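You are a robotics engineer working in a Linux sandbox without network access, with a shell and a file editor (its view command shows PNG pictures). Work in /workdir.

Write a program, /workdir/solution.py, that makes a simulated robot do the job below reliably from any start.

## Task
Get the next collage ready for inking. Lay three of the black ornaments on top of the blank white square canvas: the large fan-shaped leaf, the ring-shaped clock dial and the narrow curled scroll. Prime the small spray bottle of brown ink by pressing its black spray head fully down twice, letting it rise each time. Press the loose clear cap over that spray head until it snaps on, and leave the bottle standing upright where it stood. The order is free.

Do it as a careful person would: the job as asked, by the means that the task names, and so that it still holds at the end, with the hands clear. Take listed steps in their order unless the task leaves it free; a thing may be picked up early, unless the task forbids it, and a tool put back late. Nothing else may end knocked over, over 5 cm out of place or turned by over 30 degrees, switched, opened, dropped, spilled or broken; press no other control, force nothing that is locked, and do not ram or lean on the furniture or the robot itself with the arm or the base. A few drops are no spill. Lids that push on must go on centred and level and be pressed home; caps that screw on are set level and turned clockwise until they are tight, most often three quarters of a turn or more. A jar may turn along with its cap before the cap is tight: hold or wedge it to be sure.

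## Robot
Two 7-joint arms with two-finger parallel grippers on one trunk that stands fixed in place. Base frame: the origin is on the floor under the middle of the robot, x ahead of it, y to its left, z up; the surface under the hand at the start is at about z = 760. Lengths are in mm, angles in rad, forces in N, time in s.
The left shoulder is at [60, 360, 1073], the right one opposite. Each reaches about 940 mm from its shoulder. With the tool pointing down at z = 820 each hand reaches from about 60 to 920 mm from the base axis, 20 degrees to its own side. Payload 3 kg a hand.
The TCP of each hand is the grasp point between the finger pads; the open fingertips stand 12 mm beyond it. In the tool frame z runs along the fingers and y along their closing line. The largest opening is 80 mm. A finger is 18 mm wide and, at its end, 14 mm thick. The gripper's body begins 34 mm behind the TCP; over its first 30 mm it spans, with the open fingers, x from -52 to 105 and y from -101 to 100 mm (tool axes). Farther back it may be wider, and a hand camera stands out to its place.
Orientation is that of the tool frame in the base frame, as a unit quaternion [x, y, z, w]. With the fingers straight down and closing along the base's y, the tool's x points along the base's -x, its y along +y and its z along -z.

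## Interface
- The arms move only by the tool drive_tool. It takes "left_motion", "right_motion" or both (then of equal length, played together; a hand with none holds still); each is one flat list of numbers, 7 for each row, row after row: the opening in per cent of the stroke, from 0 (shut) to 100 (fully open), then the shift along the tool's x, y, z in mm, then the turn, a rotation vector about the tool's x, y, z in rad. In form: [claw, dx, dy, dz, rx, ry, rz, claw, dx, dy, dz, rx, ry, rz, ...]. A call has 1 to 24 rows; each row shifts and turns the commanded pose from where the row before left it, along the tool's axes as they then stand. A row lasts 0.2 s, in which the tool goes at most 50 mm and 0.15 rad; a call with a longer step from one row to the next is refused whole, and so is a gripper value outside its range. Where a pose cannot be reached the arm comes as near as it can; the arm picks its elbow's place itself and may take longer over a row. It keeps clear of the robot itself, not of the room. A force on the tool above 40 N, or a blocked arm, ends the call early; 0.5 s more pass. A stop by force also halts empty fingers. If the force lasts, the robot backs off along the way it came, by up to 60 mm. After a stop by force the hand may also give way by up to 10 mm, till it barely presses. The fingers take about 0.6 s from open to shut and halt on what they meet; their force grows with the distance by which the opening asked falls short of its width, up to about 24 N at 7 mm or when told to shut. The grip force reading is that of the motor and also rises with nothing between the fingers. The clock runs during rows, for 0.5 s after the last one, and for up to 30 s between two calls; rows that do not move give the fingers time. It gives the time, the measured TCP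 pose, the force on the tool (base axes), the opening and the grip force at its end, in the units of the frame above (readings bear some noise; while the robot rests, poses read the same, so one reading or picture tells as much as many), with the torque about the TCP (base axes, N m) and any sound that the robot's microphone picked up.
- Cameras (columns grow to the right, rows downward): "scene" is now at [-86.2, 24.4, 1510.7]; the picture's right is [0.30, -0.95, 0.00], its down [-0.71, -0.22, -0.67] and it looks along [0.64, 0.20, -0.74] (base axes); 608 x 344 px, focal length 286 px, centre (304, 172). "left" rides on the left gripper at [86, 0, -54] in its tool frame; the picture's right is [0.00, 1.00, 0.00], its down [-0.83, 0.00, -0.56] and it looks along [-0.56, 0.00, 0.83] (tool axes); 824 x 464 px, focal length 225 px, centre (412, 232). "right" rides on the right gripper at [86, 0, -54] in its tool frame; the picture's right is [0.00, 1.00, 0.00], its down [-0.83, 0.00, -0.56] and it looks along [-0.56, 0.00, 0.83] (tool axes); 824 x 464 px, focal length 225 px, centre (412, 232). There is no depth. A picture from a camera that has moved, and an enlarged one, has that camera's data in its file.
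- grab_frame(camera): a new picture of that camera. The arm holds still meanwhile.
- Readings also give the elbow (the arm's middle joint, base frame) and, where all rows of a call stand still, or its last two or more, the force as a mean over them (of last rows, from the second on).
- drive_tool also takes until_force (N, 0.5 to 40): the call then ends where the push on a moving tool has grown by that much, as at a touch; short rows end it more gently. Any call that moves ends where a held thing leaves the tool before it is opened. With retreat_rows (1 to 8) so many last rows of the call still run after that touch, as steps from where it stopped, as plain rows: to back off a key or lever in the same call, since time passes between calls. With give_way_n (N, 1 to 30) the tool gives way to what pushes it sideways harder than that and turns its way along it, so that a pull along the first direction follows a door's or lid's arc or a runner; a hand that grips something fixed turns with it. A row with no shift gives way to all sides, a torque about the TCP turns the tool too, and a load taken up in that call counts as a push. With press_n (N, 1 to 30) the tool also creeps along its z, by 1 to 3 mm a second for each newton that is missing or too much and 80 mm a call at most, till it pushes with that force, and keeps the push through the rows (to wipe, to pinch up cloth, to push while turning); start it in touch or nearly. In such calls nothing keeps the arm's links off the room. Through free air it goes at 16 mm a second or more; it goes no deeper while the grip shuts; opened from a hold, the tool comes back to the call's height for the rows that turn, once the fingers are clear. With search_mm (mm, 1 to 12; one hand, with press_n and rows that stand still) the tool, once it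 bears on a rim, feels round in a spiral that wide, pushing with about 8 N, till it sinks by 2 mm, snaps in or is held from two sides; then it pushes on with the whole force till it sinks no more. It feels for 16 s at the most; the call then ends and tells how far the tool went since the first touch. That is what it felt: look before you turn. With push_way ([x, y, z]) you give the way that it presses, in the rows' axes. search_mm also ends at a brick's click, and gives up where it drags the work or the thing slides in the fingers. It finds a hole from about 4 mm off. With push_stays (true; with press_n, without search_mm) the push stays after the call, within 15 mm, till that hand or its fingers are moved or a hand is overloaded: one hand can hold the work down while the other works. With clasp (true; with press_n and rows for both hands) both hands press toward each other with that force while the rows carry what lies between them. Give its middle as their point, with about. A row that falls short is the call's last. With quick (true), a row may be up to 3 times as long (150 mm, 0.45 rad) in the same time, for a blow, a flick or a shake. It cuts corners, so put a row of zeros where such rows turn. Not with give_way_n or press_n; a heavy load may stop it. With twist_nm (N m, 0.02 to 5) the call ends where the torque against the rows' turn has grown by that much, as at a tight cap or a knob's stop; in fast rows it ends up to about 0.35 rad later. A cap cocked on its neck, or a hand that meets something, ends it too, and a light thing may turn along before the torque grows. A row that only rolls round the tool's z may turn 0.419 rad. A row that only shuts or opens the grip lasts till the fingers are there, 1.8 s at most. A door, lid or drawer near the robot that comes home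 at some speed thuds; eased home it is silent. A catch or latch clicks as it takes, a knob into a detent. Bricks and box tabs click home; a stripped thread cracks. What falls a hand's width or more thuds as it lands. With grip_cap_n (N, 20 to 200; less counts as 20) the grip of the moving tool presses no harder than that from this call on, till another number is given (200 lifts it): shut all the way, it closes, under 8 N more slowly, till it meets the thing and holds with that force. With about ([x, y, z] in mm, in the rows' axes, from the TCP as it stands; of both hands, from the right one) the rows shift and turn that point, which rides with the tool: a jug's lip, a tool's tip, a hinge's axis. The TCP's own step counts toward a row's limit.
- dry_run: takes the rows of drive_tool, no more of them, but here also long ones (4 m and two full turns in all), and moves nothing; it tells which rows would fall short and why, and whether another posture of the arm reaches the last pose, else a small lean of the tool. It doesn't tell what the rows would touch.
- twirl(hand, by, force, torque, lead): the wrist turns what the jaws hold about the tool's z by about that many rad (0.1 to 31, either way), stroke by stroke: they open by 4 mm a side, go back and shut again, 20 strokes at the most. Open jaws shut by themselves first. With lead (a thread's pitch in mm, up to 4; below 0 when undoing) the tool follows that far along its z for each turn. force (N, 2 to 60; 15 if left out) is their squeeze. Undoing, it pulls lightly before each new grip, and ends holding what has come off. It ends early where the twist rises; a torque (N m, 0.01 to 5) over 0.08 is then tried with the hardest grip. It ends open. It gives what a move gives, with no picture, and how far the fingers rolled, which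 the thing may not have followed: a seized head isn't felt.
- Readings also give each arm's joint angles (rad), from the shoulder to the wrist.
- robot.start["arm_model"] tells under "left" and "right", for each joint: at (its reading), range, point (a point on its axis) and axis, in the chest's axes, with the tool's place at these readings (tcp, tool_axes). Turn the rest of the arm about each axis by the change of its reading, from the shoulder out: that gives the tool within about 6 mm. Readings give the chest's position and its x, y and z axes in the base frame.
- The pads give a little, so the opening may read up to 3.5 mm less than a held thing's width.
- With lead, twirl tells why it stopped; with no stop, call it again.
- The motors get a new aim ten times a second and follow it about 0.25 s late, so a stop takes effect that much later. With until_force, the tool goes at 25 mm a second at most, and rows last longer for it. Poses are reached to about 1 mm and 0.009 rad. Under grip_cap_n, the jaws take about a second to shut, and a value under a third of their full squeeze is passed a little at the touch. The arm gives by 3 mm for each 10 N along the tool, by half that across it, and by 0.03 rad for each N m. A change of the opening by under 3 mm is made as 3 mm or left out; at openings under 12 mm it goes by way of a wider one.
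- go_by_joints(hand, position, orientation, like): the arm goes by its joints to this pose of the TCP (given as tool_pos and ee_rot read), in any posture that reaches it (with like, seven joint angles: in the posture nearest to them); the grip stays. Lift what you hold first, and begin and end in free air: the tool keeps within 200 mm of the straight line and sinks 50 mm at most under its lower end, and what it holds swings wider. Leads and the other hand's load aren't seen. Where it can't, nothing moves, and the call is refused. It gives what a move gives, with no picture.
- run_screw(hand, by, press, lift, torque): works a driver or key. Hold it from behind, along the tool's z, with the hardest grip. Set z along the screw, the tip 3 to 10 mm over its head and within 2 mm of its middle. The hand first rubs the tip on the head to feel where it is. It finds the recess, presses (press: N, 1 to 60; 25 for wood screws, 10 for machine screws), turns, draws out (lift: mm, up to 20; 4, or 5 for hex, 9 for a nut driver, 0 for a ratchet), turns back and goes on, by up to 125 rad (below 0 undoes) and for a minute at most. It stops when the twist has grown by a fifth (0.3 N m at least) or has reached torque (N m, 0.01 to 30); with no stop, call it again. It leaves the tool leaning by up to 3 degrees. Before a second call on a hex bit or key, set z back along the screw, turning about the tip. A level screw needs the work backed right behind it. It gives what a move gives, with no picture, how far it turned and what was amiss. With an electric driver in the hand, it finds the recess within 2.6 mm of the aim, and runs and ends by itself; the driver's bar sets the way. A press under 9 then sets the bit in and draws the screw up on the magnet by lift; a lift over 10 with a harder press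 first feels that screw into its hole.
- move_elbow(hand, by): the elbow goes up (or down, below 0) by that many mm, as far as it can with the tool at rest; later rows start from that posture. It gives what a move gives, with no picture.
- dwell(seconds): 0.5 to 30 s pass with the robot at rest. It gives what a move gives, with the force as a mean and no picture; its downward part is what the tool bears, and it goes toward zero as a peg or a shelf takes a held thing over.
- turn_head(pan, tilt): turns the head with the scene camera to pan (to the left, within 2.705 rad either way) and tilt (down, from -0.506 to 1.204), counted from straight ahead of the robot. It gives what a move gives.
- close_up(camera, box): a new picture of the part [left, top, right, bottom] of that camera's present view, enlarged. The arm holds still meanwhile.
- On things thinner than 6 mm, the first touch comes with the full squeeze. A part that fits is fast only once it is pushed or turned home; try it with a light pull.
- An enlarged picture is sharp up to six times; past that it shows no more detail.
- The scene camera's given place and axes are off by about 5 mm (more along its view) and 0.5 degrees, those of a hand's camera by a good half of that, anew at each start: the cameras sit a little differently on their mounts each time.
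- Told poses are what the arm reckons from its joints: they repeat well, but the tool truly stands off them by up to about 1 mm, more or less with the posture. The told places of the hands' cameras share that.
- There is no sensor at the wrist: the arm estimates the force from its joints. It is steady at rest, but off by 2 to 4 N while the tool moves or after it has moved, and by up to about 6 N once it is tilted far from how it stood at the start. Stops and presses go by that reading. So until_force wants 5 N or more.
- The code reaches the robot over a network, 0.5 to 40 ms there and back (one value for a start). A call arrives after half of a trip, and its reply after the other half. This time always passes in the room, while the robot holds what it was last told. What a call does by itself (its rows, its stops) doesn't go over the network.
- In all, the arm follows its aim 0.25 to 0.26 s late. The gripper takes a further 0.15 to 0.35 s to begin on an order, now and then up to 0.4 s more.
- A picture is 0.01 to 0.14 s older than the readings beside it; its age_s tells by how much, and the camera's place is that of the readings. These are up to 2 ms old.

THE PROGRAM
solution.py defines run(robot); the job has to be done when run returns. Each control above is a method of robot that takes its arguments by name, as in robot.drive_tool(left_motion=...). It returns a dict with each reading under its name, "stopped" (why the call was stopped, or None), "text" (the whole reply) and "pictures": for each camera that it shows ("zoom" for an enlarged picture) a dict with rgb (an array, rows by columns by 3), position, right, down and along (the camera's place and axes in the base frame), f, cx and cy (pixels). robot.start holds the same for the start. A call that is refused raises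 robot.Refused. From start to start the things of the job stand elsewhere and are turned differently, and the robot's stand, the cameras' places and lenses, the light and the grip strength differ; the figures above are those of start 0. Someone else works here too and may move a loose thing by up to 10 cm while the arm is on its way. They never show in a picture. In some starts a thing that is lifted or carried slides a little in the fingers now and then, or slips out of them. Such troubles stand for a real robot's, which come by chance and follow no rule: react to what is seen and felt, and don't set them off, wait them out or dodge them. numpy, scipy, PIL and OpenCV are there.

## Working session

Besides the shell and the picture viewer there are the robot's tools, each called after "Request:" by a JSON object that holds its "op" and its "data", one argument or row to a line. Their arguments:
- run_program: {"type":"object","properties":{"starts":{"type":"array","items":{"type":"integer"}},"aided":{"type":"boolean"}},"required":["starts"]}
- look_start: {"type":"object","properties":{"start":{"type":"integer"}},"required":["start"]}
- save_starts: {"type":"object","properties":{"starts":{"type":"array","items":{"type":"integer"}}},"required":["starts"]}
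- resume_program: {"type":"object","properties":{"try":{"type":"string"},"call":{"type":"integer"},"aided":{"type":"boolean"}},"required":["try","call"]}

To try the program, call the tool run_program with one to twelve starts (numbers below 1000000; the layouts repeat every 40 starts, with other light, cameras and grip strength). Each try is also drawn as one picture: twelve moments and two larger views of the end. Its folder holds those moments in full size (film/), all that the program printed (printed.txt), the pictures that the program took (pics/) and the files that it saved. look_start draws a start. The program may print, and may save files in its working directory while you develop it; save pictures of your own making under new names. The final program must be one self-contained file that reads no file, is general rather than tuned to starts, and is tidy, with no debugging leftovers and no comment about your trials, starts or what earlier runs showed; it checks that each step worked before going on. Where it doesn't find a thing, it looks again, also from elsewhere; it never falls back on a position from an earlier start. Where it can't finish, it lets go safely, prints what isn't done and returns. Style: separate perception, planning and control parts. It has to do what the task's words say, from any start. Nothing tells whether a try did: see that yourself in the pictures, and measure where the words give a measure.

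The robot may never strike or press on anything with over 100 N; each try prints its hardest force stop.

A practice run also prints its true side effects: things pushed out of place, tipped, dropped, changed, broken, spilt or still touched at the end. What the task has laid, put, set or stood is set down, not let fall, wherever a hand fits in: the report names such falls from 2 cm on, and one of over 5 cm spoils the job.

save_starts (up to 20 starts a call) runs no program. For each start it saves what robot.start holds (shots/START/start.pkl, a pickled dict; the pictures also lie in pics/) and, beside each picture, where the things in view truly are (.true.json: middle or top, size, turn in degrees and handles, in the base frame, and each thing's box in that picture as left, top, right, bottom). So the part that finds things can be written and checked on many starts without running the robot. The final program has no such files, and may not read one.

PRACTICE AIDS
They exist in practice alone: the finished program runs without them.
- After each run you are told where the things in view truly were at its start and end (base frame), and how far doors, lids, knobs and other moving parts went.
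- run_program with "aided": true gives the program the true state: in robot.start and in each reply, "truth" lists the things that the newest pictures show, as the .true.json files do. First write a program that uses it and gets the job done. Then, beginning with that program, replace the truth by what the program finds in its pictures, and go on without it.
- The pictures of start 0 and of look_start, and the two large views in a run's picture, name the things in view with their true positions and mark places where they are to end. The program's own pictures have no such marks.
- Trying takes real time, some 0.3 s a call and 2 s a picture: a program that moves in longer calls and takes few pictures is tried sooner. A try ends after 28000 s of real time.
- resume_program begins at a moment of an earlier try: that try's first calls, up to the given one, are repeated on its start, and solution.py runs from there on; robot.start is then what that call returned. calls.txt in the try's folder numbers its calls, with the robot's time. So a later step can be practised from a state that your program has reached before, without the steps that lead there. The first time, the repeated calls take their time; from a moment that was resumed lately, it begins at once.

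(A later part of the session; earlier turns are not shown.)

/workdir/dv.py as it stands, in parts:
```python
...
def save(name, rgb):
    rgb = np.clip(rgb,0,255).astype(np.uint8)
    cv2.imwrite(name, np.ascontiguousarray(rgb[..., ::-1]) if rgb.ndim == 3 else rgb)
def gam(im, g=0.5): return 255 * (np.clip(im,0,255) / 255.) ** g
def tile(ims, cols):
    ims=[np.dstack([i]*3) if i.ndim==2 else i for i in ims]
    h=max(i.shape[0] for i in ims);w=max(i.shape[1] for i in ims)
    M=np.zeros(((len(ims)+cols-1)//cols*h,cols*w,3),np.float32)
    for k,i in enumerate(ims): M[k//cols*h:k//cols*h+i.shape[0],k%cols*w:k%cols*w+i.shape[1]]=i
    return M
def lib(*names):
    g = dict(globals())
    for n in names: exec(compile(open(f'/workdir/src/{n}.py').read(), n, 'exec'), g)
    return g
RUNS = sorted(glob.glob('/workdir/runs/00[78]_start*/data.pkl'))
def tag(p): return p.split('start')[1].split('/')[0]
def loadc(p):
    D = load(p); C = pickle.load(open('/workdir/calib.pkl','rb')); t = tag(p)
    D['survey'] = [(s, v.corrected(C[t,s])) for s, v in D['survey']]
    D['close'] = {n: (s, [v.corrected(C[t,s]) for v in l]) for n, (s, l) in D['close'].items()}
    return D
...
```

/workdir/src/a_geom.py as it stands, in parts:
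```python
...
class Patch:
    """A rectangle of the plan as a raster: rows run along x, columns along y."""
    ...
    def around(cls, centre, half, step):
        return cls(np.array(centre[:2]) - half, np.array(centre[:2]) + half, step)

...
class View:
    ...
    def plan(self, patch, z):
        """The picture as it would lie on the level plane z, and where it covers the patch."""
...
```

```bash
cd /workdir && cat src/b_calib.py src/c_plastic.py src/d_orn.py
```

```text
# ======================================================================
# Perception
# ======================================================================

def grey(rgb):
    return rgb @ np.array([0.3, 0.5, 0.2], np.float32)


def blur(raster, sigma):
    return cv2.GaussianBlur(raster, (0, 0), sigma)


def fit_mount_error(views, spot):
    """How a hand camera really sits on its mount, from several views of one flat, patterned spot.

    Returns the error (shift and turn) and the height of the pattern, or None if too little is matched.
    """
    patch = Patch.around(spot, 150.0, 0.35)
    sift = cv2.SIFT_create(3000)
    features = []
    for view in views:
        image, seen = view.plan(patch, TABLE_Z)
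        mask = cv2.erode(seen.astype(np.uint8), np.ones((15, 15)))
        keys, codes = sift.detectAndCompute(grey(image).astype(np.uint8), mask)
        features.append((patch.to_plan(np.array([key.pt[::-1] for key in keys]).reshape(-1, 2)), codes))
    pairs = []
    for i in range(len(views)):
        for j in range(i):
            (first, first_codes), (second, second_codes) = features[i], features[j]
            if min(len(first), len(second)) < 20:
                continue
            near = (np.linalg.norm(first[:, None] - second[None], axis=-1) < 20.0).astype(np.uint8)
            matches = cv2.BFMatcher().knnMatch(first_codes, second_codes, k=2, mask=near)
            good = np.array([(m[0].queryIdx, m[0].trainIdx) for m in matches
                             if len(m) == 2 and m[0].distance < 0.6 * m[1].distance]).reshape(-1, 2)
            if len(good) >= 20:
                pairs.append((i, views[i].project(at_height(first[good[:, 0]], TABLE_Z)),
                              j, views[j].project(at_height(second[good[:, 1]], TABLE_Z))))
    if len(pairs) < 4:
        return None

    def gaps(unknown):
        fixed = [view.corrected(unknown[:6]) for view in views]
        return np.concatenate([fixed[i].on_plane(a, unknown[6]) - fixed[j].on_plane(b, unknown[6])
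                               for i, a, j, b in pairs])

    spread = np.array([3.0, 3.0, 3.0, 0.005, 0.005, 0.005, 3.0])
    start = np.array([0, 0, 0, 0, 0, 0, TABLE_Z])
    unknown = start
    for scale in (3.0, 0.4):
        unknown = least_squares(lambda u: np.concatenate([gaps(u).ravel(), (u - start) / spread]), unknown,
                                loss="cauchy", f_scale=scale, x_scale=spread).x
    fit_mount_error.info = (len(gaps(unknown)), np.median(np.linalg.norm(gaps(unknown), axis=-1)))
    if np.median(np.linalg.norm(gaps(unknown), axis=-1)) > 1.0:
        return None
    return unknown[:6], unknown[6]


def black_plastic(image, seen, step):
    """How much each place looks like black plastic, from 0 to 1. Ink is as dark, but browner."""
    smooth = blur(image, max(0.3 / step, 0.7))
    level = grey(smooth)
    light = seen & (level >= np.percentile(level[seen], 70))
    neutral = light & (smooth[..., 0] > 0.85 * smooth[..., 2])
    if neutral.sum() > 0.05 * light.sum():
        white = np.median(smooth[neutral], axis=0)
    else:
        white = np.full(3, np.median(smooth[light].max(axis=-1)), np.float32)
    shade = smooth / np.maximum(white, 1.0)
    dark = np.clip((0.5 - shade.max(axis=-1)) / 0.22, 0, 1)
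    warmth = (shade[..., 0] - shade[..., 2]) / (shade.mean(axis=-1) + 0.05)
    plastic = dark * np.interp(warmth, [-0.45, -0.22, -0.02, 0.19], [0, 1, 1, 0]).astype(np.float32) * seen
    strongest = ndimage.maximum_filter(blur(plastic, 2.0 / step), int(50 / step))
    return np.minimum(plastic / np.maximum(0.9 * strongest, 0.3), 1.0)


def dark_lines(image, seen, step, width):
    """Dark lines as complex numbers of size below 1, whose angle is twice that of the line's normal."""
    level = blur(np.log(grey(image) + 25.0), 0.4 * width / step)
    xx, yy, xy = (cv2.Sobel(level, cv2.CV_32F, dy, dx) / 4 for dx, dy in ((2, 0), (0, 2), (1, 1)))
    bend = (xx - yy + 2j * xy) * (width / step) ** 2
    return bend / (abs(bend) + 0.25) * seen


def circle(radius, count=72):
    return radius * heading(np.linspace(0, 2 * np.pi, count, endpoint=False)).T


def densify(outline, step):
    """Evenly spaced points along a closed outline."""
    closed = np.vstack([outline, outline[:1]])
    run = np.concatenate([[0], np.cumsum(np.linalg.norm(np.diff(closed, axis=0), axis=1))])
    along = np.arange(0, run[-1], step)
    return np.column_stack([np.interp(along, run, closed[:, k]) for k in (0, 1)])


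def signed_distance(mask, step):
    """Distance to the edge of a mask in mm, below zero inside it."""
    return step * (ndimage.distance_transform_edt(~mask) - ndimage.distance_transform_edt(mask))


class Shape:
    """A flat ornament: its outline about its centre of mass, and weighted probes on it and just off it."""

    def __init__(self, name, outline, thickness, rings=()):
        self.name, self.thickness, self.round = name, thickness, bool(rings)
        self.outline = np.array(outline, float)
        self.rim = densify(self.outline, 1.0)
        if rings:
            groups = [(circle(radius + side), share / len(rings))
                      for radius in rings for side, share in ((0.0, 0.6), (-2.4, -0.2), (2.4, -0.2))]
        else:
            patch = Patch.around((0, 0), 48.0, 0.25)
            depth = signed_distance(patch.fill(self.outline), patch.step)[::4, ::4]
            points = patch.points()[::4, ::4]
            groups = [(points[abs(depth + 1.2) < 0.5], 0.65), (points[abs(depth - 1.4) < 0.5], -1.0),
                      (points[::3, ::3][depth[::3, ::3] < -2.0], 0.35)]
        self.probes = np.vstack([points for points, _ in groups])
        self.weights = np.concatenate([np.full(len(points), share / len(points)) for points, share in groups])
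        if rings:
            self.weights = self.weights * np.exp(-2j * np.arctan2(self.probes[:, 1], self.probes[:, 0]))

    def variants(self):
        """The ways it may show in a plan: turned, face down or, for a ring, tipped."""
        if self.round:
            return [np.eye(2)] + [turn2(a) @ np.diag([squash, 1.0]) @ turn2(-a)
                                  for squash in (1.07, 0.93, 0.86, 0.79, 0.72) for a in np.arange(12) * np.pi / 12]
        return [turn2(a) @ np.diag([1.0, side]) for side in (1, -1) for a in np.arange(60) * np.pi / 30]

    def evidence(self, view, patch, z):
        """The map of a view that the probes are weighed on."""
        image, seen = view.plan(patch, z)
        if seen.sum() < 400:
            return np.zeros(patch.shape, np.float32)
        return dark_lines(image, seen, patch.step, 2.4) if self.round else black_plastic(image, seen, patch.step)


LEAF = Shape("leaf", [
    (-33.3, 2), (-28, -11.5), (-22, -12.5), (-14.5, -7), (-12.5, 8), (-10, -11), (-6.8, -15), (-7, -23.5),
    (-0.5, -26), (2.5, -32.5), (5, -36), (6, -39), (9.5, -40.5), (13, -38.5), (12, -34), (13.5, -31),
    (17.5, -30), (19.5, -27.5), (19.5, -21), (17, -18.5), (18, -13), (9.5, 2), (22.5, -10.5), (33, -10.5),
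    (35, -3), (31, 9), (15.5, 15.5), (-3.5, 27), (-9.5, 29), (-14.5, 30), (-20, 29.5), (-27.5, 19.5),
    (-29, 10)], 5.0)
SCROLL = Shape("scroll", [
    (-30.5, 13.5), (-30, 11), (-27, 9.5), (-25, 12), (-25, 14.5), (-21.5, 15.5), (-19, 12.5), (-14, 7),
    (-17.5, 1), (-19, 4), (-21.5, 4), (-23.5, 1), (-22, -2), (-20, -3.5), (-12.5, -3.5), (-10.5, -4.5),
    (-8.5, -7.5), (-5.5, -9), (-2.5, -13), (1, -14), (3.5, -17), (7, -18), (10.5, -17.5), (14, -14),
    (13, -8), (16, -7), (20, -9), (23, -9), (25.5, -7.5), (29.5, -1), (28, 1.5), (25.5, 1), (23.5, 3),
    (17, 3.5), (15.5, 2), (13.5, -2), (13.5, 3), (10.5, 7), (7, 8), (3.5, 6), (0.5, 5.5), (-3.5, 11),
    (-14.5, 17.5), (-20, 18.5), (-23.5, 18)], 4.0)
DIAL = Shape("dial", circle(28.8), 3.0, rings=(19.2, 27.5))


class Ornament:
    """A shape as it lies: centre, turn in the plan (face down, it is mirrored), tip and how well it matched."""

    def __init__(self, shape, centre, spin, tip=(0.0, 0.0), match=0.0):
        self.shape, self.centre, self.spin = shape, np.array(centre, float), np.array(spin)
        self.tip, self.match = np.array(tip, float), match

    def place(self, points):
        return self.centre + at_height(points @ self.spin.T, 0.0) @ turn([*self.tip, 0.0]).T

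    @property
    def rim(self):
        return self.place(self.shape.rim)

    def nudged(self, by):
        return Ornament(self.shape, self.centre + by[:3], turn2(by[3]) @ self.spin, self.tip + by[4:6], self.match)


def correlate(raster, step, probes, weights):
    """The real part of the weighted sum over the probes, for each place that they may be centred on."""
    half = int(abs(probes).max() / step) + 2
    kernel = np.zeros((2 * half + 1, 2 * half + 1), np.complex64)
    cells = probes / step + half
    base = np.floor(cells).astype(int)
    for corner in ((0, 0), (0, 1), (1, 0), (1, 1)):
        np.add.at(kernel, tuple((base + corner).T), weights * np.prod(1 - abs(cells - base - corner), axis=1))

    def run_filter(part):
        return cv2.filter2D(part(raster).astype(np.float32), -1, part(kernel).copy(), borderType=cv2.BORDER_CONSTANT)

    return run_filter(np.real) - run_filter(np.imag) if np.iscomplexobj(raster) else run_filter(np.real)


def peaks(score, patch, apart, count):
    """The highest local maxima of a map, as (score, cell)."""
    top = (score == ndimage.maximum_filter(score, int(2 * apart / patch.step) | 1)) & (score > 0.01)
    cells = sorted(map(tuple, np.argwhere(top)), key=lambda cell: -score[cell])
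    return [(float(score[cell]), cell) for cell in cells[:count]]


def match_shape(shape, raster, patch, every, count):
    """The best places of a shape in its map of evidence, as (score, centre, variant)."""
    raster = ndimage.gaussian_filter(raster, 0.3 * every)[::every, ::every]
    variants = shape.variants()
    best, which = np.full(raster.shape, -1.0, np.float32), np.zeros(raster.shape, int)
    for k, variant in enumerate(variants):
        score = correlate(raster, every * patch.step, shape.probes @ variant.T, shape.weights)
        which[score > best] = k
        best = np.maximum(best, score)
    return [(score, patch.to_plan(every * np.array(cell)), variants[which[cell]])
            for score, cell in peaks(best, patch, 15.0 / every, count)]


def footprint(view, z, step):
    """The part of the work area that a view covers on the level plane z."""
    height, width = view.rgb.shape[:2]
    corners = view.on_plane([(0, 0), (width, 0), (0, height), (width, height)], z)
    low = np.clip(corners.min(axis=0), *WORK_AREA)
    return Patch(low, np.maximum(np.clip(corners.max(axis=0), *WORK_AREA), low + 30.0), step)


def search_ornament(shape, view):
    """Likely places of an ornament in a wide view, as (score, centre)."""
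    z = TABLE_Z + 3.0
    patch = footprint(view, z, 0.6)
    return [found[:2] for found in match_shape(shape, shape.evidence(view, patch, z), patch, 2, 4)]


def locate_ornament(shape, views, near, half):
    """The pose of an ornament in space from close views, of which the first looks straight down on it."""
    z = near[2]
    patch = Patch.around(near, half, 0.3)
    maps = [shape.evidence(view, patch, z) for view in views]
    found = match_shape(shape, maps[0], patch, 3, 1)
    if not found:
        return None
    _, centre, variant = found[0]

    def agreement(ornament, rasters):
        spots = ornament.place(shape.probes)
        return np.mean([(patch.sample(raster, view.slide_to(spots, z)) @ shape.weights).real
                        for view, raster in zip(views, rasters)])

    def on_sight_line(height, tip):
        return Ornament(shape, at_height(views[0].slide_to(at_height(centre, z), height), height),
                        np.eye(2) if shape.round else variant, tip)

    soft = [ndimage.gaussian_filter(raster, 2.0) for raster in maps]
    ornament = on_sight_line(z, (0, 0))
    free = [0, 1] if shape.round else [0, 1, 3]
    if len(views) > 1:
        tips = [(0, 0)] + [size * heading(a) for size in (0.12, 0.24, 0.36, 0.48) for a in np.arange(12) * np.pi / 6]
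        ornament = max((on_sight_line(height, tip) for height in TABLE_Z + np.arange(1, 48, 2.5)
                        for tip in (tips if shape.round else tips[:1])), key=lambda guess: agreement(guess, soft))
        free += [2, 4, 5]
    steps = np.diag([1.0, 1.0, 1.5, 0.04, 0.06, 0.06])[free]
    for rasters in (soft, maps):
        fit = minimize(lambda u: -agreement(ornament.nudged(u @ steps), rasters), np.zeros(len(free)),
                       method="Nelder-Mead", options=dict(
                           initial_simplex=np.eye(len(free) + 1, len(free)), xatol=0.03, fatol=1e-4))
        ornament = ornament.nudged(fit.x @ steps)
    ornament.match = agreement(ornament, maps[:1])
    return ornament


def merge(candidates, apart=25.0):
    """Candidates (score, place), the best first, without those that lie next to a better one."""
    kept = []
    for score, place in sorted(candidates, key=lambda candidate: -candidate[0]):
        if all(np.linalg.norm(place - other) > apart for _, other in kept):
            kept.append((score, place))
    return kept
```

```bash
cd /workdir && cat src/x_ctl.py src/x_collect.py dv.py t_orn.py mont.py
```

```text
LOG = open('log.txt', 'w')
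def say(*a): print(*a, file=LOG, flush=True)

def wind(side, pose):
    az = np.arctan2(*(pose.point - SHOULDERS[side])[1::-1])
    mid = az + (-0.785 if side == 'left' else 0.785)
    return Pose(pose.point, mid + wrap(pose.yaw - mid), pose.lean)

class Arm:
    def __init__(self, robot, side, shared):
        self.robot, self.side, self.shared = robot, side, shared
        self.claw = 100.0
        self.mount_error = np.zeros(6)
        view = View.from_picture(robot.start['pictures'][side])
        pose = self.pose
        self.mount = pose.axes.T @ (view.position - pose.point), pose.axes.T @ view.axes
        self.lens = view
    @property
    def r(self): return self.shared['r']
    @property
    def pose(self):
        return wind(self.side, Pose.from_axes(self.r[self.side + '_tool_pos'], Rotation.from_quat(self.r[self.side + '_ee_rot']).as_matrix()))
    @property
    def force(self): return np.array(self.r[self.side + '_ft_force'])
    @property
    def width(self): return self.r[self.side + '_width']
    def drive(self, rows, **kw):
        for i in range(0, len(rows), 24):
            r = self.shared['r'] = self.robot.drive_tool(**{self.side + '_motion': [float(v) for row in rows[i:i + 24] for v in row]}, **kw)
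            if r['stopped']: break
            if 'out of reach' in r['text']: say('REACH', [l for l in r['text'].split('\n') if 'reach' in l])
        return r
    def go(self, *goals, step=45.0, rest=0, **kw):
        rows, here = [], self.pose
        for goal in goals:
            goal = wind(self.side, goal)
            ang = abs(goal.yaw - here.yaw) + np.linalg.norm(goal.lean - here.lean)
            n = max(1, int(np.ceil(max(np.linalg.norm(goal.point - here.point) / step, ang / 0.14))))
            for i in range(n):
                a, b = here.toward(goal, i / n), here.toward(goal, (i + 1) / n)
                rows.append([self.claw, *(a.axes.T @ (b.point - a.point)), *Rotation.from_matrix(a.axes.T @ b.axes).as_rotvec()])
            here = goal
        return self.drive(rows + [[self.claw, 0, 0, 0, 0, 0, 0]] * rest, **kw)
    def settle(self, goal, tol=0.3):
        for _ in range(4):
            if np.linalg.norm(self.pose.point - goal.point) < tol: break
            self.go(goal, rest=1)
    def still(self, n=2, **kw): return self.drive([[self.claw, 0, 0, 0, 0, 0, 0]] * n, **kw)
    def dz(self, d, n=1, **kw): return self.drive([[self.claw, 0, 0, d / n, 0, 0, 0]] * n, **kw)
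    def eye_at(self, eye, yaw, lean=(0, 0)):
        pose = Pose(eye, yaw, lean)
        return pose.moved(-pose.axes @ self.mount[0])
    def look(self, points):
        pose = self.pose
        cam = View(None, pose.point + pose.axes @ self.mount[0], pose.axes @ self.mount[1], self.lens.focal, self.lens.centre)
        px = cam.project(points)
        size = np.array([824., 464.])
        lo, hi = np.clip(px.min(0), 0, size), np.clip(px.max(0), 0, size)
        half = size / 2 * max(np.max((hi - lo) / size), 1 / 6)
        mid = np.clip((lo + hi) / 2, half, size - half)
        r = self.robot.close_up(camera=self.side, box=[int(round(v)) for v in (*(mid - half), *(mid + half))])
        self.shared['r'] = {**self.shared['r'], 'truth': r.get('truth', [])}
        return View.from_picture(r['pictures']['zoom']).corrected(self.mount_error)

def square(c, half, z):
    return at_height(np.array(c[:2]) + np.array([[-1, -1], [-1, 1], [1, 1], [1, -1]]) * half, z)
def brief(arm, tag):
    r = arm.r; s = arm.side
    extra = [l[:100] for l in r['text'].split('\n') if not l.startswith(('time_s', 'left_', 'right_', 'chest', 'head pan', 'left joints', 'right joints', 'truth', 'stopped'))]
    say(tag, 'p', r[s + '_tool_pos'], 'F', r[s + '_ft_force'], 'w', r[s + '_width'], 'g', r[s + '_gripper_force'], (r['stopped'] or '')[:70], extra or '')
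def truth(r, name):
    for t in r['truth']:
        if t['name'] == name or (name in t['name'] and 'ornament' in t['name']): return t
PARK = {'left': Pose([330, 520, 1080]), 'right': Pose([330, -520, 1080])}

import pickle
def run(robot):
    shared = {'r': robot.start}
    arms = {s: Arm(robot, s, shared) for s in ('left', 'right')}
    L, R = arms['left'], arms['right']
    D = {'survey': [], 'calib': {'left': [], 'right': []}, 'close': {}, 'truth': {}}
    def note():
        for t in shared['r']['truth']: D['truth'][t['name']] = t
    def raw(v): return dict(rgb=v.rgb, position=v.position, axes=v.axes, focal=v.focal, centre=v.centre)
    note()
    R.go(PARK['right'])
    for side, sg, ys in (('left', 1, 240), ('right', -1, -220)):
        A = arms[side]
        for ex, spans in ((590, ((520, 720), (690, 930))), (270, ((195, 380), (350, 570)))):
            A.go(A.eye_at([ex, ys, 1180], 0), rest=2)
            for x0, x1 in spans:
                D['survey'].append((side, raw(A.look(at_height([[x0, ys - 270], [x0, ys + 270], [x1, ys - 270], [x1, ys + 270]], 760))))); note()
        spot = np.array([620, sg * 60.])
        for yaw, h, back, tilt in ((0.9, 260, 0, 0), (-0.5, 220, 120, 0), (-1.9, 300, -40, 0.35), (-3.2, 240, 40, 0)):
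            yaw *= sg
            A.go(A.eye_at([*(spot - back * heading(yaw)), 760 + h], yaw, tilt * heading(yaw + np.pi / 2)), rest=2)
            D['calib'][side].append(raw(A.look(square(spot, 75, 760)))); note()
        if side == 'left': A.go(PARK[side])
    def close(A, name, half, z, yaw=0, n=3):
        c = np.array(D['truth'][name]['centre'][:2]) + np.random.uniform(-3, 3, 2)
        out = []
        for back, sd in ((0, 0), (70, 70), (70, -70))[:n]:
            A.go(A.eye_at([*(c - back * heading(yaw) + sd * heading(yaw + np.pi / 2)), max(z + 150, 985)], yaw), rest=2)
            out.append(raw(A.look(square(c, half, z)))); note()
        D['close'][name] = (A.side, out)
    close(R, 'brown ink mister clear overcap', 20, 791, n=2)
    close(R, 'brown ink mister spray head', 20, 860, n=2)
    c = np.array(D['truth']['brown ink mister spray head']['centre'][:2])
    R.go(R.eye_at([*c, 1010], np.pi), rest=2); D['close']['bottle2'] = ('right', [raw(R.look(square(c, 20, 860)))])
    far = D['truth']['scroll ornament']['centre'][0] > 790
    if far: close(R, 'scroll ornament', 45, 763)
    R.go(PARK['right'])
    if not far: close(L, 'scroll ornament', 45, 763)
    close(L, 'acanthus leaf ornament', 45, 763, n=1)
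    close(L, 'clock dial ornament', 45, 763)
    c = np.array(D['truth']['blank canvas']['centre'][:2])
    L.go(L.eye_at([*(c - [50, 0]), 1100], 0), rest=2); D['close']['canvas'] = ('left', [raw(L.look(square(c, 115, 777)))])
    pickle.dump(D, open('data.pkl', 'wb'))
import sys, pickle, glob, time
sys.path.insert(0,'/workdir/src')
from a_geom import *
def load(path):
    D = pickle.load(open(path,'rb'))
    V = lambda d: View(**d)
    D['survey'] = [(s, V(v)) for s, v in D['survey']]
    D['calib'] = {s: [V(v) for v in l] for s, l in D['calib'].items()}
    D['close'] = {n: (s, [V(v) for v in l]) for n, (s, l) in D['close'].items()}
    return D
def save(name, rgb):
    rgb = np.clip(rgb,0,255).astype(np.uint8)
    cv2.imwrite(name, np.ascontiguousarray(rgb[..., ::-1]) if rgb.ndim == 3 else rgb)
def gam(im, g=0.5): return 255 * (np.clip(im,0,255) / 255.) ** g
def tile(ims, cols):
    ims=[np.dstack([i]*3) if i.ndim==2 else i for i in ims]
    h=max(i.shape[0] for i in ims);w=max(i.shape[1] for i in ims)
    M=np.zeros(((len(ims)+cols-1)//cols*h,cols*w,3),np.float32)
    for k,i in enumerate(ims): M[k//cols*h:k//cols*h+i.shape[0],k%cols*w:k%cols*w+i.shape[1]]=i
    return M
def lib(*names):
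    g = dict(globals())
    for n in names: exec(compile(open(f'/workdir/src/{n}.py').read(), n, 'exec'), g)
    return g
RUNS = sorted(glob.glob('/workdir/runs/00[78]_start*/data.pkl'))
def tag(p): return p.split('start')[1].split('/')[0]
def loadc(p):
    D = load(p); C = pickle.load(open('/workdir/calib.pkl','rb')); t = tag(p)
    D['survey'] = [(s, v.corrected(C[t,s])) for s, v in D['survey']]
    D['close'] = {n: (s, [v.corrected(C[t,s]) for v in l]) for n, (s, l) in D['close'].items()}
    return D
def stretch(im):
    lo,hi=np.percentile(im,[0.5,99.5]); return (im-lo)/(hi-lo)*255
from dv import *
globals().update(lib('b_calib','c_plastic','d_orn'))
np.set_printoptions(precision=2,suppress=True)
names={'leaf':'acanthus leaf ornament','scroll':'scroll ornament','dial':'clock dial ornament'}
for p in RUNS:
    D=loadc(p)
    for sh in (LEAF,SCROLL,DIAL):
        c=np.array(D['truth'][names[sh.name]]['centre'])
        t=time.time()
        cs=merge(sum([search_ornament(sh,v) for s,v in D['survey']],[]))
        t1=time.time()-t
        o=locate_ornament(sh,D['close'][names[sh.name]][1],at_height(c[:2],763),50)
        others=[locate_ornament(sh,D['close'][n][1][:1],at_height(D['truth'][n]['centre'][:2],763),50) for k,n in names.items() if k!=sh.name]
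        print(tag(p),sh.name,' '.join(f"{s:.2f}{'*' if np.linalg.norm(x-c[:2])<15 else ''}" for s,x in cs[:4]),'|',o.centre-c,round(np.degrees(np.arctan2(o.spin[1,0],o.spin[0,0])),1),np.degrees(o.tip),f'{o.match:.2f}',[round(float(q.match),2) for q in others if q],f'{t1:.1f} {time.time()-t-t1:.1f}')
import sys,cv2,numpy as np
def mont(files,cols,out,scale=1.0):
    ims=[cv2.imread(f) for f in files]
    ims=[cv2.resize(i,None,fx=scale,fy=scale,interpolation=cv2.INTER_CUBIC if scale>1 else cv2.INTER_AREA) for i in ims]
    h=max(i.shape[0] for i in ims);w=max(i.shape[1] for i in ims)
    rows=(len(ims)+cols-1)//cols
    M=np.zeros((rows*h,cols*w,3),np.uint8)
    for k,i in enumerate(ims):
        M[k//cols*h:k//cols*h+i.shape[0],k%cols*w:k%cols*w+i.shape[1]]=i
    cv2.imwrite(out,M)
if __name__=='__main__':
    mont(sys.argv[4:],int(sys.argv[2]),sys.argv[1],float(sys.argv[3]))
```

View /workdir/start0/pics/000_scene.png

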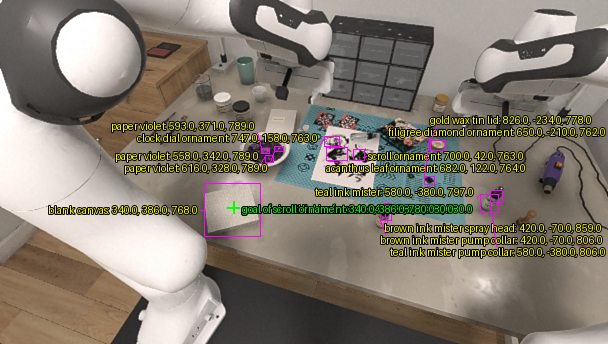

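```bash
cd /workdir && cat > t1.py <<'EOF'
from dv import *
globals().update(lib('b_calib','c_plastic','d_orn'))
ims=[]
for p in RUNS:
    D=loadc(p)
    c=np.array(D['truth']['clock dial ornament']['centre'])
    v=D['close']['clock dial ornament'][1][0]
    patch=Patch.around(c,50,0.3)
    im,seen=v.plan(patch,763)
    ims.append(im)
    print(tag(p),c)
save('v/a.png',tile(ims,5))
EOF
python t1.py
```

```text
9 [685.  96. 762.]
0 [747. 158. 763.]
11 [780.  51. 775.]
12 [776. 208. 768.]
2 [606.  66. 763.]
44 [662. 187. 763.]
5 [549.  58. 763.]
56 [ 645. -148.  762.]
7 [593. 250. 763.]
```

View /workdir/v/a.png

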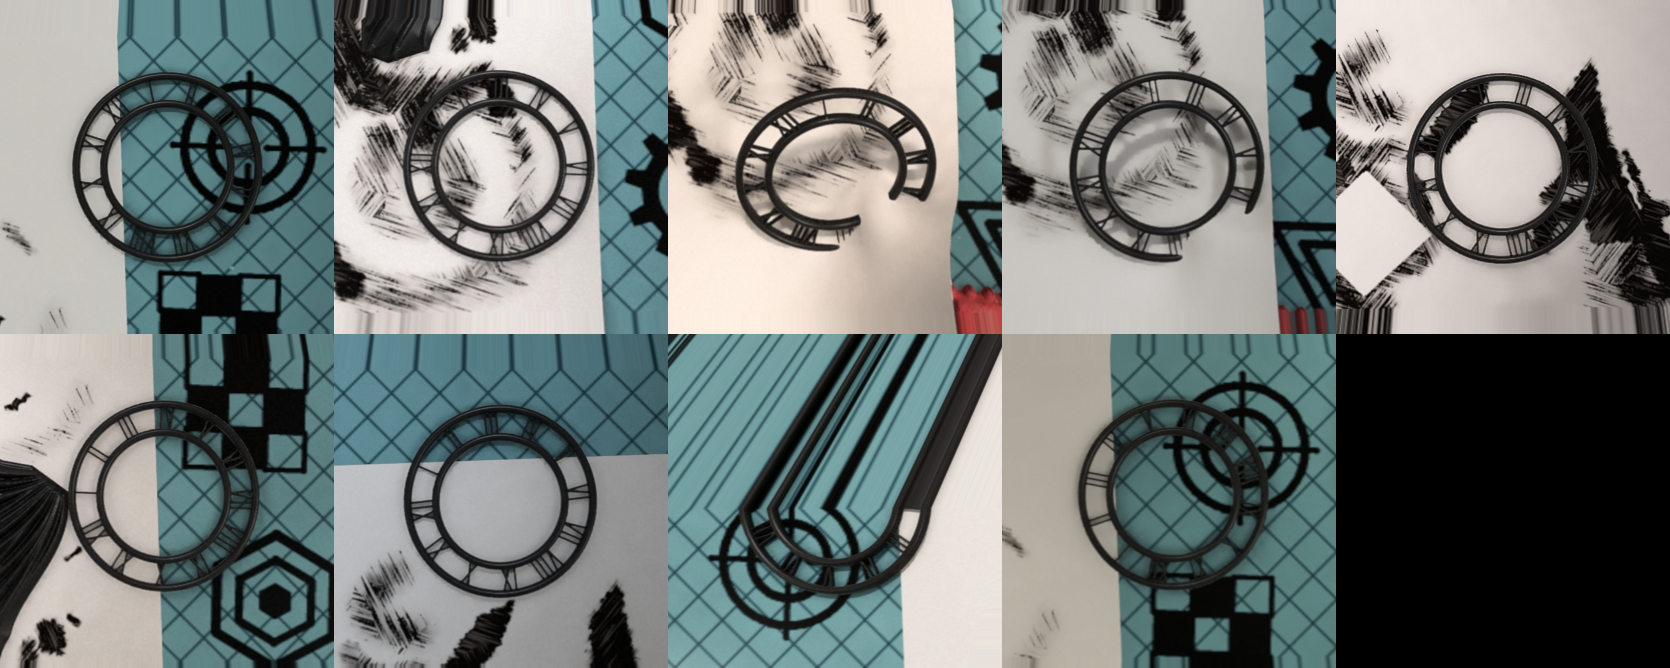

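```bash
cd /workdir && cat > t1.py <<'EOF'
from dv import *
globals().update(lib('b_calib','c_plastic','d_orn'))
ims=[[],[],[],[]]
for p in RUNS:
    D=loadc(p)
    for k,(n,z,i) in enumerate((('brown ink mister clear overcap',791,0),('brown ink mister clear overcap',791,1),('brown ink mister spray head',864,0),('brown ink mister spray head',864,1))):
        c=np.array(D['truth'][n]['centre'])
        v=D['close'][n][1][i]
        patch=Patch.around(c,20,0.2)
        im,seen=v.plan(patch,z)
        ims[k].append(im if k<2 else gam(im,0.5))
for n,t in D['truth'].items(): print(t)
save('v/a.png',tile(sum(ims,[]),9))
EOF
python t1.py
```

```text
{'name': 'acanthus leaf ornament', 'centre': [682.0, 172.0, 764.0], 'size': [71.0, 69.0, 5.0], 'yaw': -90.0, 'tilt': 0, 'foot_top_z': [761.0, 766.0]}
{'name': 'blank canvas', 'centre': [395.0, 421.0, 768.0], 'size': [150.0, 150.0, 17.0], 'yaw': 100.0, 'tilt': 0, 'foot_top_z': [760.0, 777.0]}
{'name': 'clock dial ornament', 'centre': [593.0, 250.0, 763.0], 'size': [58.0, 58.0, 3.0], 'yaw': 62.0, 'tilt': 0, 'foot_top_z': [761.0, 764.0]}
{'name': 'scroll ornament', 'centre': [700.0, 92.0, 763.0], 'size': [37.0, 60.0, 4.0], 'yaw': -90.0, 'tilt': 0, 'foot_top_z': [761.0, 765.0]}
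{'name': 'brown ink mister spray head', 'centre': [420.0, -20.0, 859.0], 'moves': 'slides', 'axis': [0.0, 0.0, -1.0], 'now': -0.0, 'shut_open': [0.0, 5.0]}
{'name': 'brown ink mister pump collar', 'centre': [420.0, -20.0, 806.0], 'size': [27.0, 27.0, 83.0], 'yaw': -90.0, 'tilt': 0, 'foot_top_z': [765.0, 848.0]}
{'name': 'brown ink mister', 'centre': [420.0, -20.0, 797.0], 'size': [30.0, 30.0, 74.0], 'yaw': -90.0, 'tilt': 0, 'foot_top_z': [760.0, 834.0]}
{'name': 'brown ink mister clear overcap', 'centre': [390.0, -120.0, 775.0], 'size': [26.0, 24.0, 31.0], 'yaw': -90.0, 'tilt': 0, 'foot_top_z': [760.0, 791.0]}
{'name': 'keyhole ornament', 'centre': [650.0, -100.0, 763.0], 'size': [27.0, 24.0, 4.0], 'yaw': -90.0, 'tilt': 0, 'foot_top_z': [761.0, 765.0]}
{'name': 'filigree diamond ornament', 'centre': [650.0, -160.0, 762.0], 'size': [37.0, 36.0, 3.0], 'yaw': -90.0, 'tilt': 0, 'foot_top_z': [761.0, 764.0]}
{'name': 'paper violet', 'centre': [558.0, 392.0, 789.0], 'size': [28.0, 30.0, 9.0], 'yaw': -90.0, 'tilt': 0, 'foot_top_z': [784.0, 793.0]}
{'name': 'teal ink mister spray head', 'centre': [580.0, -330.0, 859.0], 'moves': 'slides', 'axis': [0.0, 0.0, -1.0], 'now': -0.0, 'shut_open': [0.0, 5.0]}
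{'name': 'teal ink mister clear overcap', 'centre': [580.0, -330.0, 856.0], 'size': [26.0, 24.0, 31.0], 'yaw': -90.0, 'tilt': 0, 'foot_top_z': [841.0, 872.0]}
{'name': 'stout mushroom cut-out', 'centre': [709.0, 319.0, 761.0], 'size': [52.0, 33.0, 1.0], 'yaw': -90.0, 'tilt': 0, 'foot_top_z': [761.0, 762.0]}
{'name': 'felt wax dauber', 'centre': [550.0, -430.0, 793.0], 'size': [31.0, 31.0, 67.0], 'yaw': -90.0, 'tilt': 0, 'foot_top_z': [760.0, 827.0]}
{'name': 'tall mushroom cut-out', 'centre': [734.0, 324.0, 761.0], 'size': [55.0, 34.0, 1.0], 'yaw': -90.0, 'tilt': 0, 'foot_top_z': [761.0, 762.0]}
{'name': 'paint-stained paper sheet', 'centre': [684.0, 130.0, 762.0], 'corners': [[825.0, 32.0, 771.0], [829.0, 240.0, 765.0], [532.0, 230.0, 761.0], [540.0, 20.0, 761.0]], 'top_z': 778.0, 'own_corners': [[532.0, 230.0, 761.0], [540.0, 20.0, 761.0], [828.0, 36.0, 778.0], [829.0, 240.0, 765.0]], 'lies_open': 1.0}
{'name': 'tiny paper flower', 'centre': [761.0, 325.0, 763.0], 'size': [20.0, 18.0, 4.0], 'yaw': -90.0, 'tilt': 3, 'foot_top_z': [761.0, 766.0]}
{'name': 'teal ink mister pump collar', 'centre': [580.0, -330.0, 806.0], 'size': [27.0, 27.0, 83.0], 'yaw': -90.0, 'tilt': 0, 'foot_top_z': [765.0, 848.0]}
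{'name': 'teal ink mister', 'centre': [580.0, -330.0, 797.0], 'size': [30.0, 30.0, 74.0], 'yaw': -90.0, 'tilt': 0, 'foot_top_z': [760.0, 834.0]}
{'name': 'water mister', 'centre': [788.0, 103.0, 776.0], 'size': [30.0, 30.0, 74.0], 'yaw': 23.0, 'tilt': 91, 'foot_top_z': [754.0, 797.0]}
{'name': 'silicone craft mat', 'centre': [725.0, 40.0, 760.0], 'size': [620.0, 470.0, 1.0], 'yaw': -90.0, 'tilt': 0, 'foot_top_z': [760.0, 761.0]}
{'name': 'water mister pump collar', 'centre': [791.0, 95.0, 776.0], 'size': [27.0, 27.0, 83.0], 'yaw': 23.0, 'tilt': 91, 'foot_top_z': [756.0, 795.0]}
{'name': 'water mister clear overcap', 'centre': [810.0, 49.0, 775.0], 'size': [26.0, 24.0, 31.0], 'yaw': 23.0, 'tilt': 91, 'foot_top_z': [758.0, 793.0]}
{'name': 'water mister spray head', 'centre': [812.0, 46.0, 775.0], 'moves': 'slides', 'axis': [-0.38, 0.92, 0.01], 'now': -0.0, 'shut_open': [0.0, 5.0]}
{'name': 'small paper daisy', 'centre': [828.0, -10.0, 782.0], 'size': [20.0, 21.0, 6.0], 'yaw': -90.0, 'tilt': 0, 'foot_top_z': [779.0, 785.0]}
{'name': 'scalloped mini frame', 'centre': [868.0, 266.0, 763.0], 'size': [70.0, 95.0, 4.0], 'yaw': -96.0, 'tilt': 0, 'foot_top_z': [761.0, 765.0]}
{'name': 'paper blossom', 'centre': [852.0, -26.0, 783.0], 'size': [31.0, 33.0, 9.0], 'yaw': -90.0, 'tilt': 0, 'foot_top_z': [779.0, 788.0]}
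{'name': 'gold wax tin lid', 'centre': [826.0, -184.0, 778.0], 'size': [53.0, 53.0, 10.0], 'yaw': -90.0, 'tilt': 0, 'foot_top_z': [773.0, 782.0]}
{'name': 'gold wax tin', 'centre': [826.0, -184.0, 770.0], 'size': [47.0, 47.0, 19.0], 'yaw': -90.0, 'tilt': 0, 'foot_top_z': [761.0, 780.0]}
{'name': 'trinket dish', 'centre': [593.0, 421.0, 782.0], 'size': [181.0, 181.0, 44.0], 'yaw': -90.0, 'tilt': 0, 'foot_top_z': [760.0, 804.0]}
{'name': 'paper hydrangea', 'centre': [829.0, -89.0, 782.0], 'size': [24.0, 23.0, 6.0], 'yaw': -90.0, 'tilt': 0, 'foot_top_z': [779.0, 785.0]}
{'name': 'padded label', 'centre': [833.0, -56.0, 780.0], 'size': [51.0, 41.0, 3.0], 'yaw': -90.0, 'tilt': 0, 'foot_top_z': [779.0, 782.0]}
{'name': 'paper magnolia', 'centre': [852.0, -103.0, 782.0], 'size': [38.0, 40.0, 6.0], 'yaw': -90.0, 'tilt': 0, 'foot_top_z': [779.0, 785.0]}
{'name': 'thin toadstool cut-out', 'centre': [769.0, 335.0, 761.0], 'size': [44.0, 31.0, 1.0], 'yaw': -90.0, 'tilt': 0, 'foot_top_z': [761.0, 762.0]}
{'name': 'cloud cut-out', 'centre': [688.0, 382.0, 760.0], 'size': [31.0, 26.0, 1.0], 'yaw': -90.0, 'tilt': 0, 'foot_top_z': [760.0, 761.0]}
{'name': 'label cut-out', 'centre': [795.0, 327.0, 762.0], 'size': [24.0, 35.0, 1.0], 'yaw': -90.0, 'tilt': 1, 'foot_top_z': [761.0, 762.0]}
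{'name': 'pressed sisal pad', 'centre': [593.0, 421.0, 774.0], 'size': [133.0, 133.0, 20.0], 'yaw': -90.0, 'tilt': 0, 'foot_top_z': [764.0, 784.0]}
```

View /workdir/v/a.png

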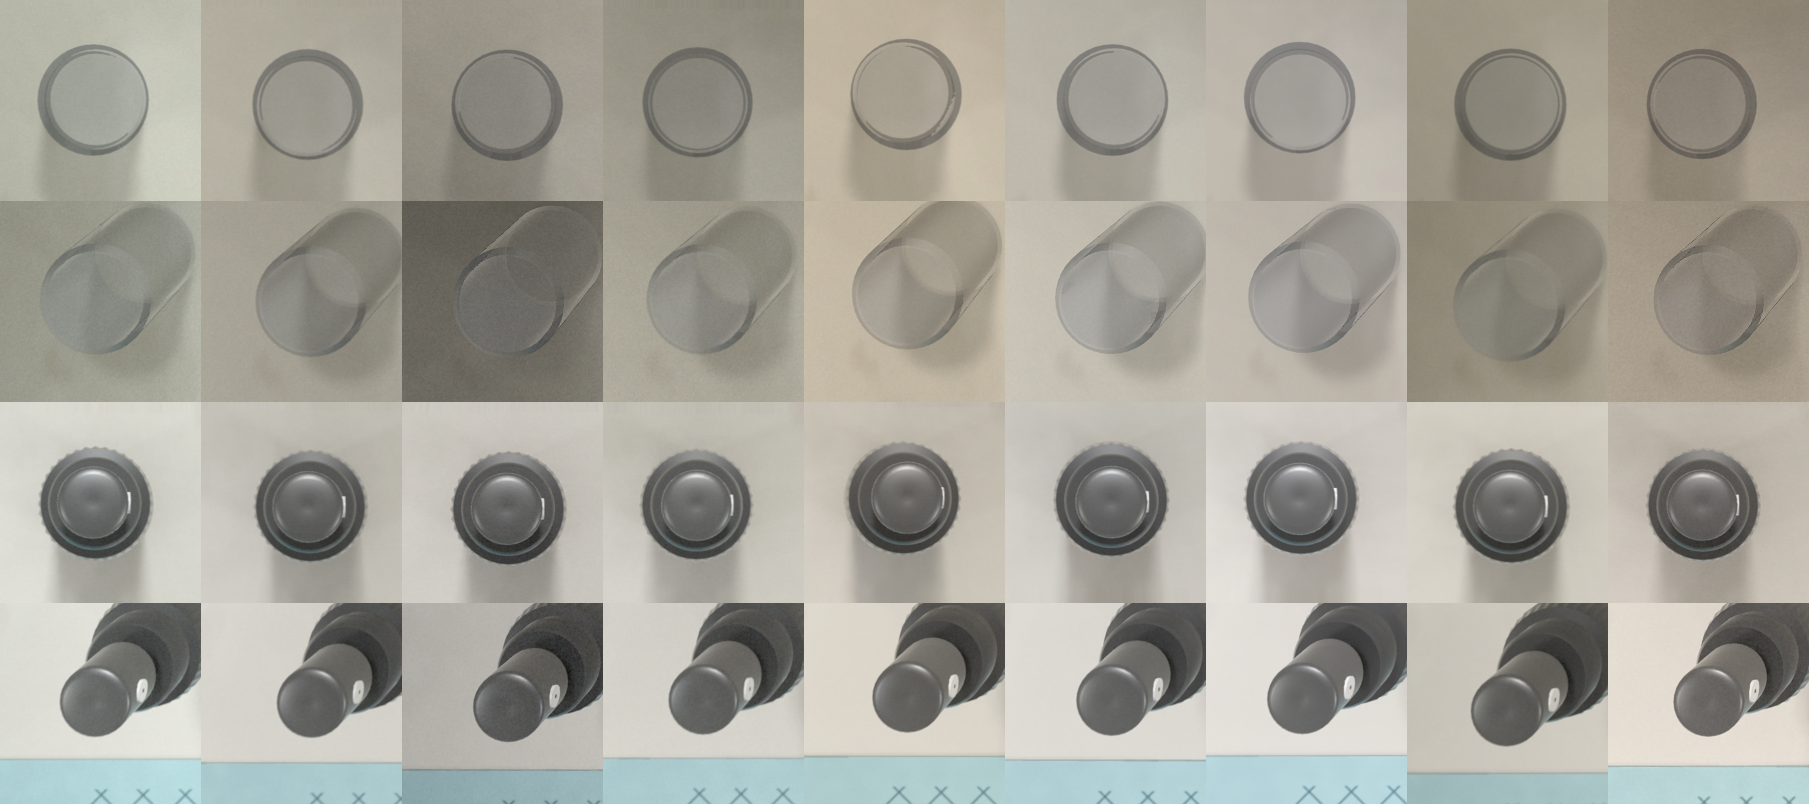

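```bash
cd /workdir && cat > t1.py <<'EOF'
from dv import *
globals().update(lib('b_calib','c_plastic','d_orn'))
ims=[]
for p in RUNS[1:4]:
    D=loadc(p)
    for i in (2,3,6,7): ims.append(D['survey'][i][1].rgb)
save('v/a.png',cv2.resize(tile(ims,4),None,fx=0.6,fy=0.6,interpolation=cv2.INTER_AREA))
EOF
python t1.py
```

```text
(no output)
```

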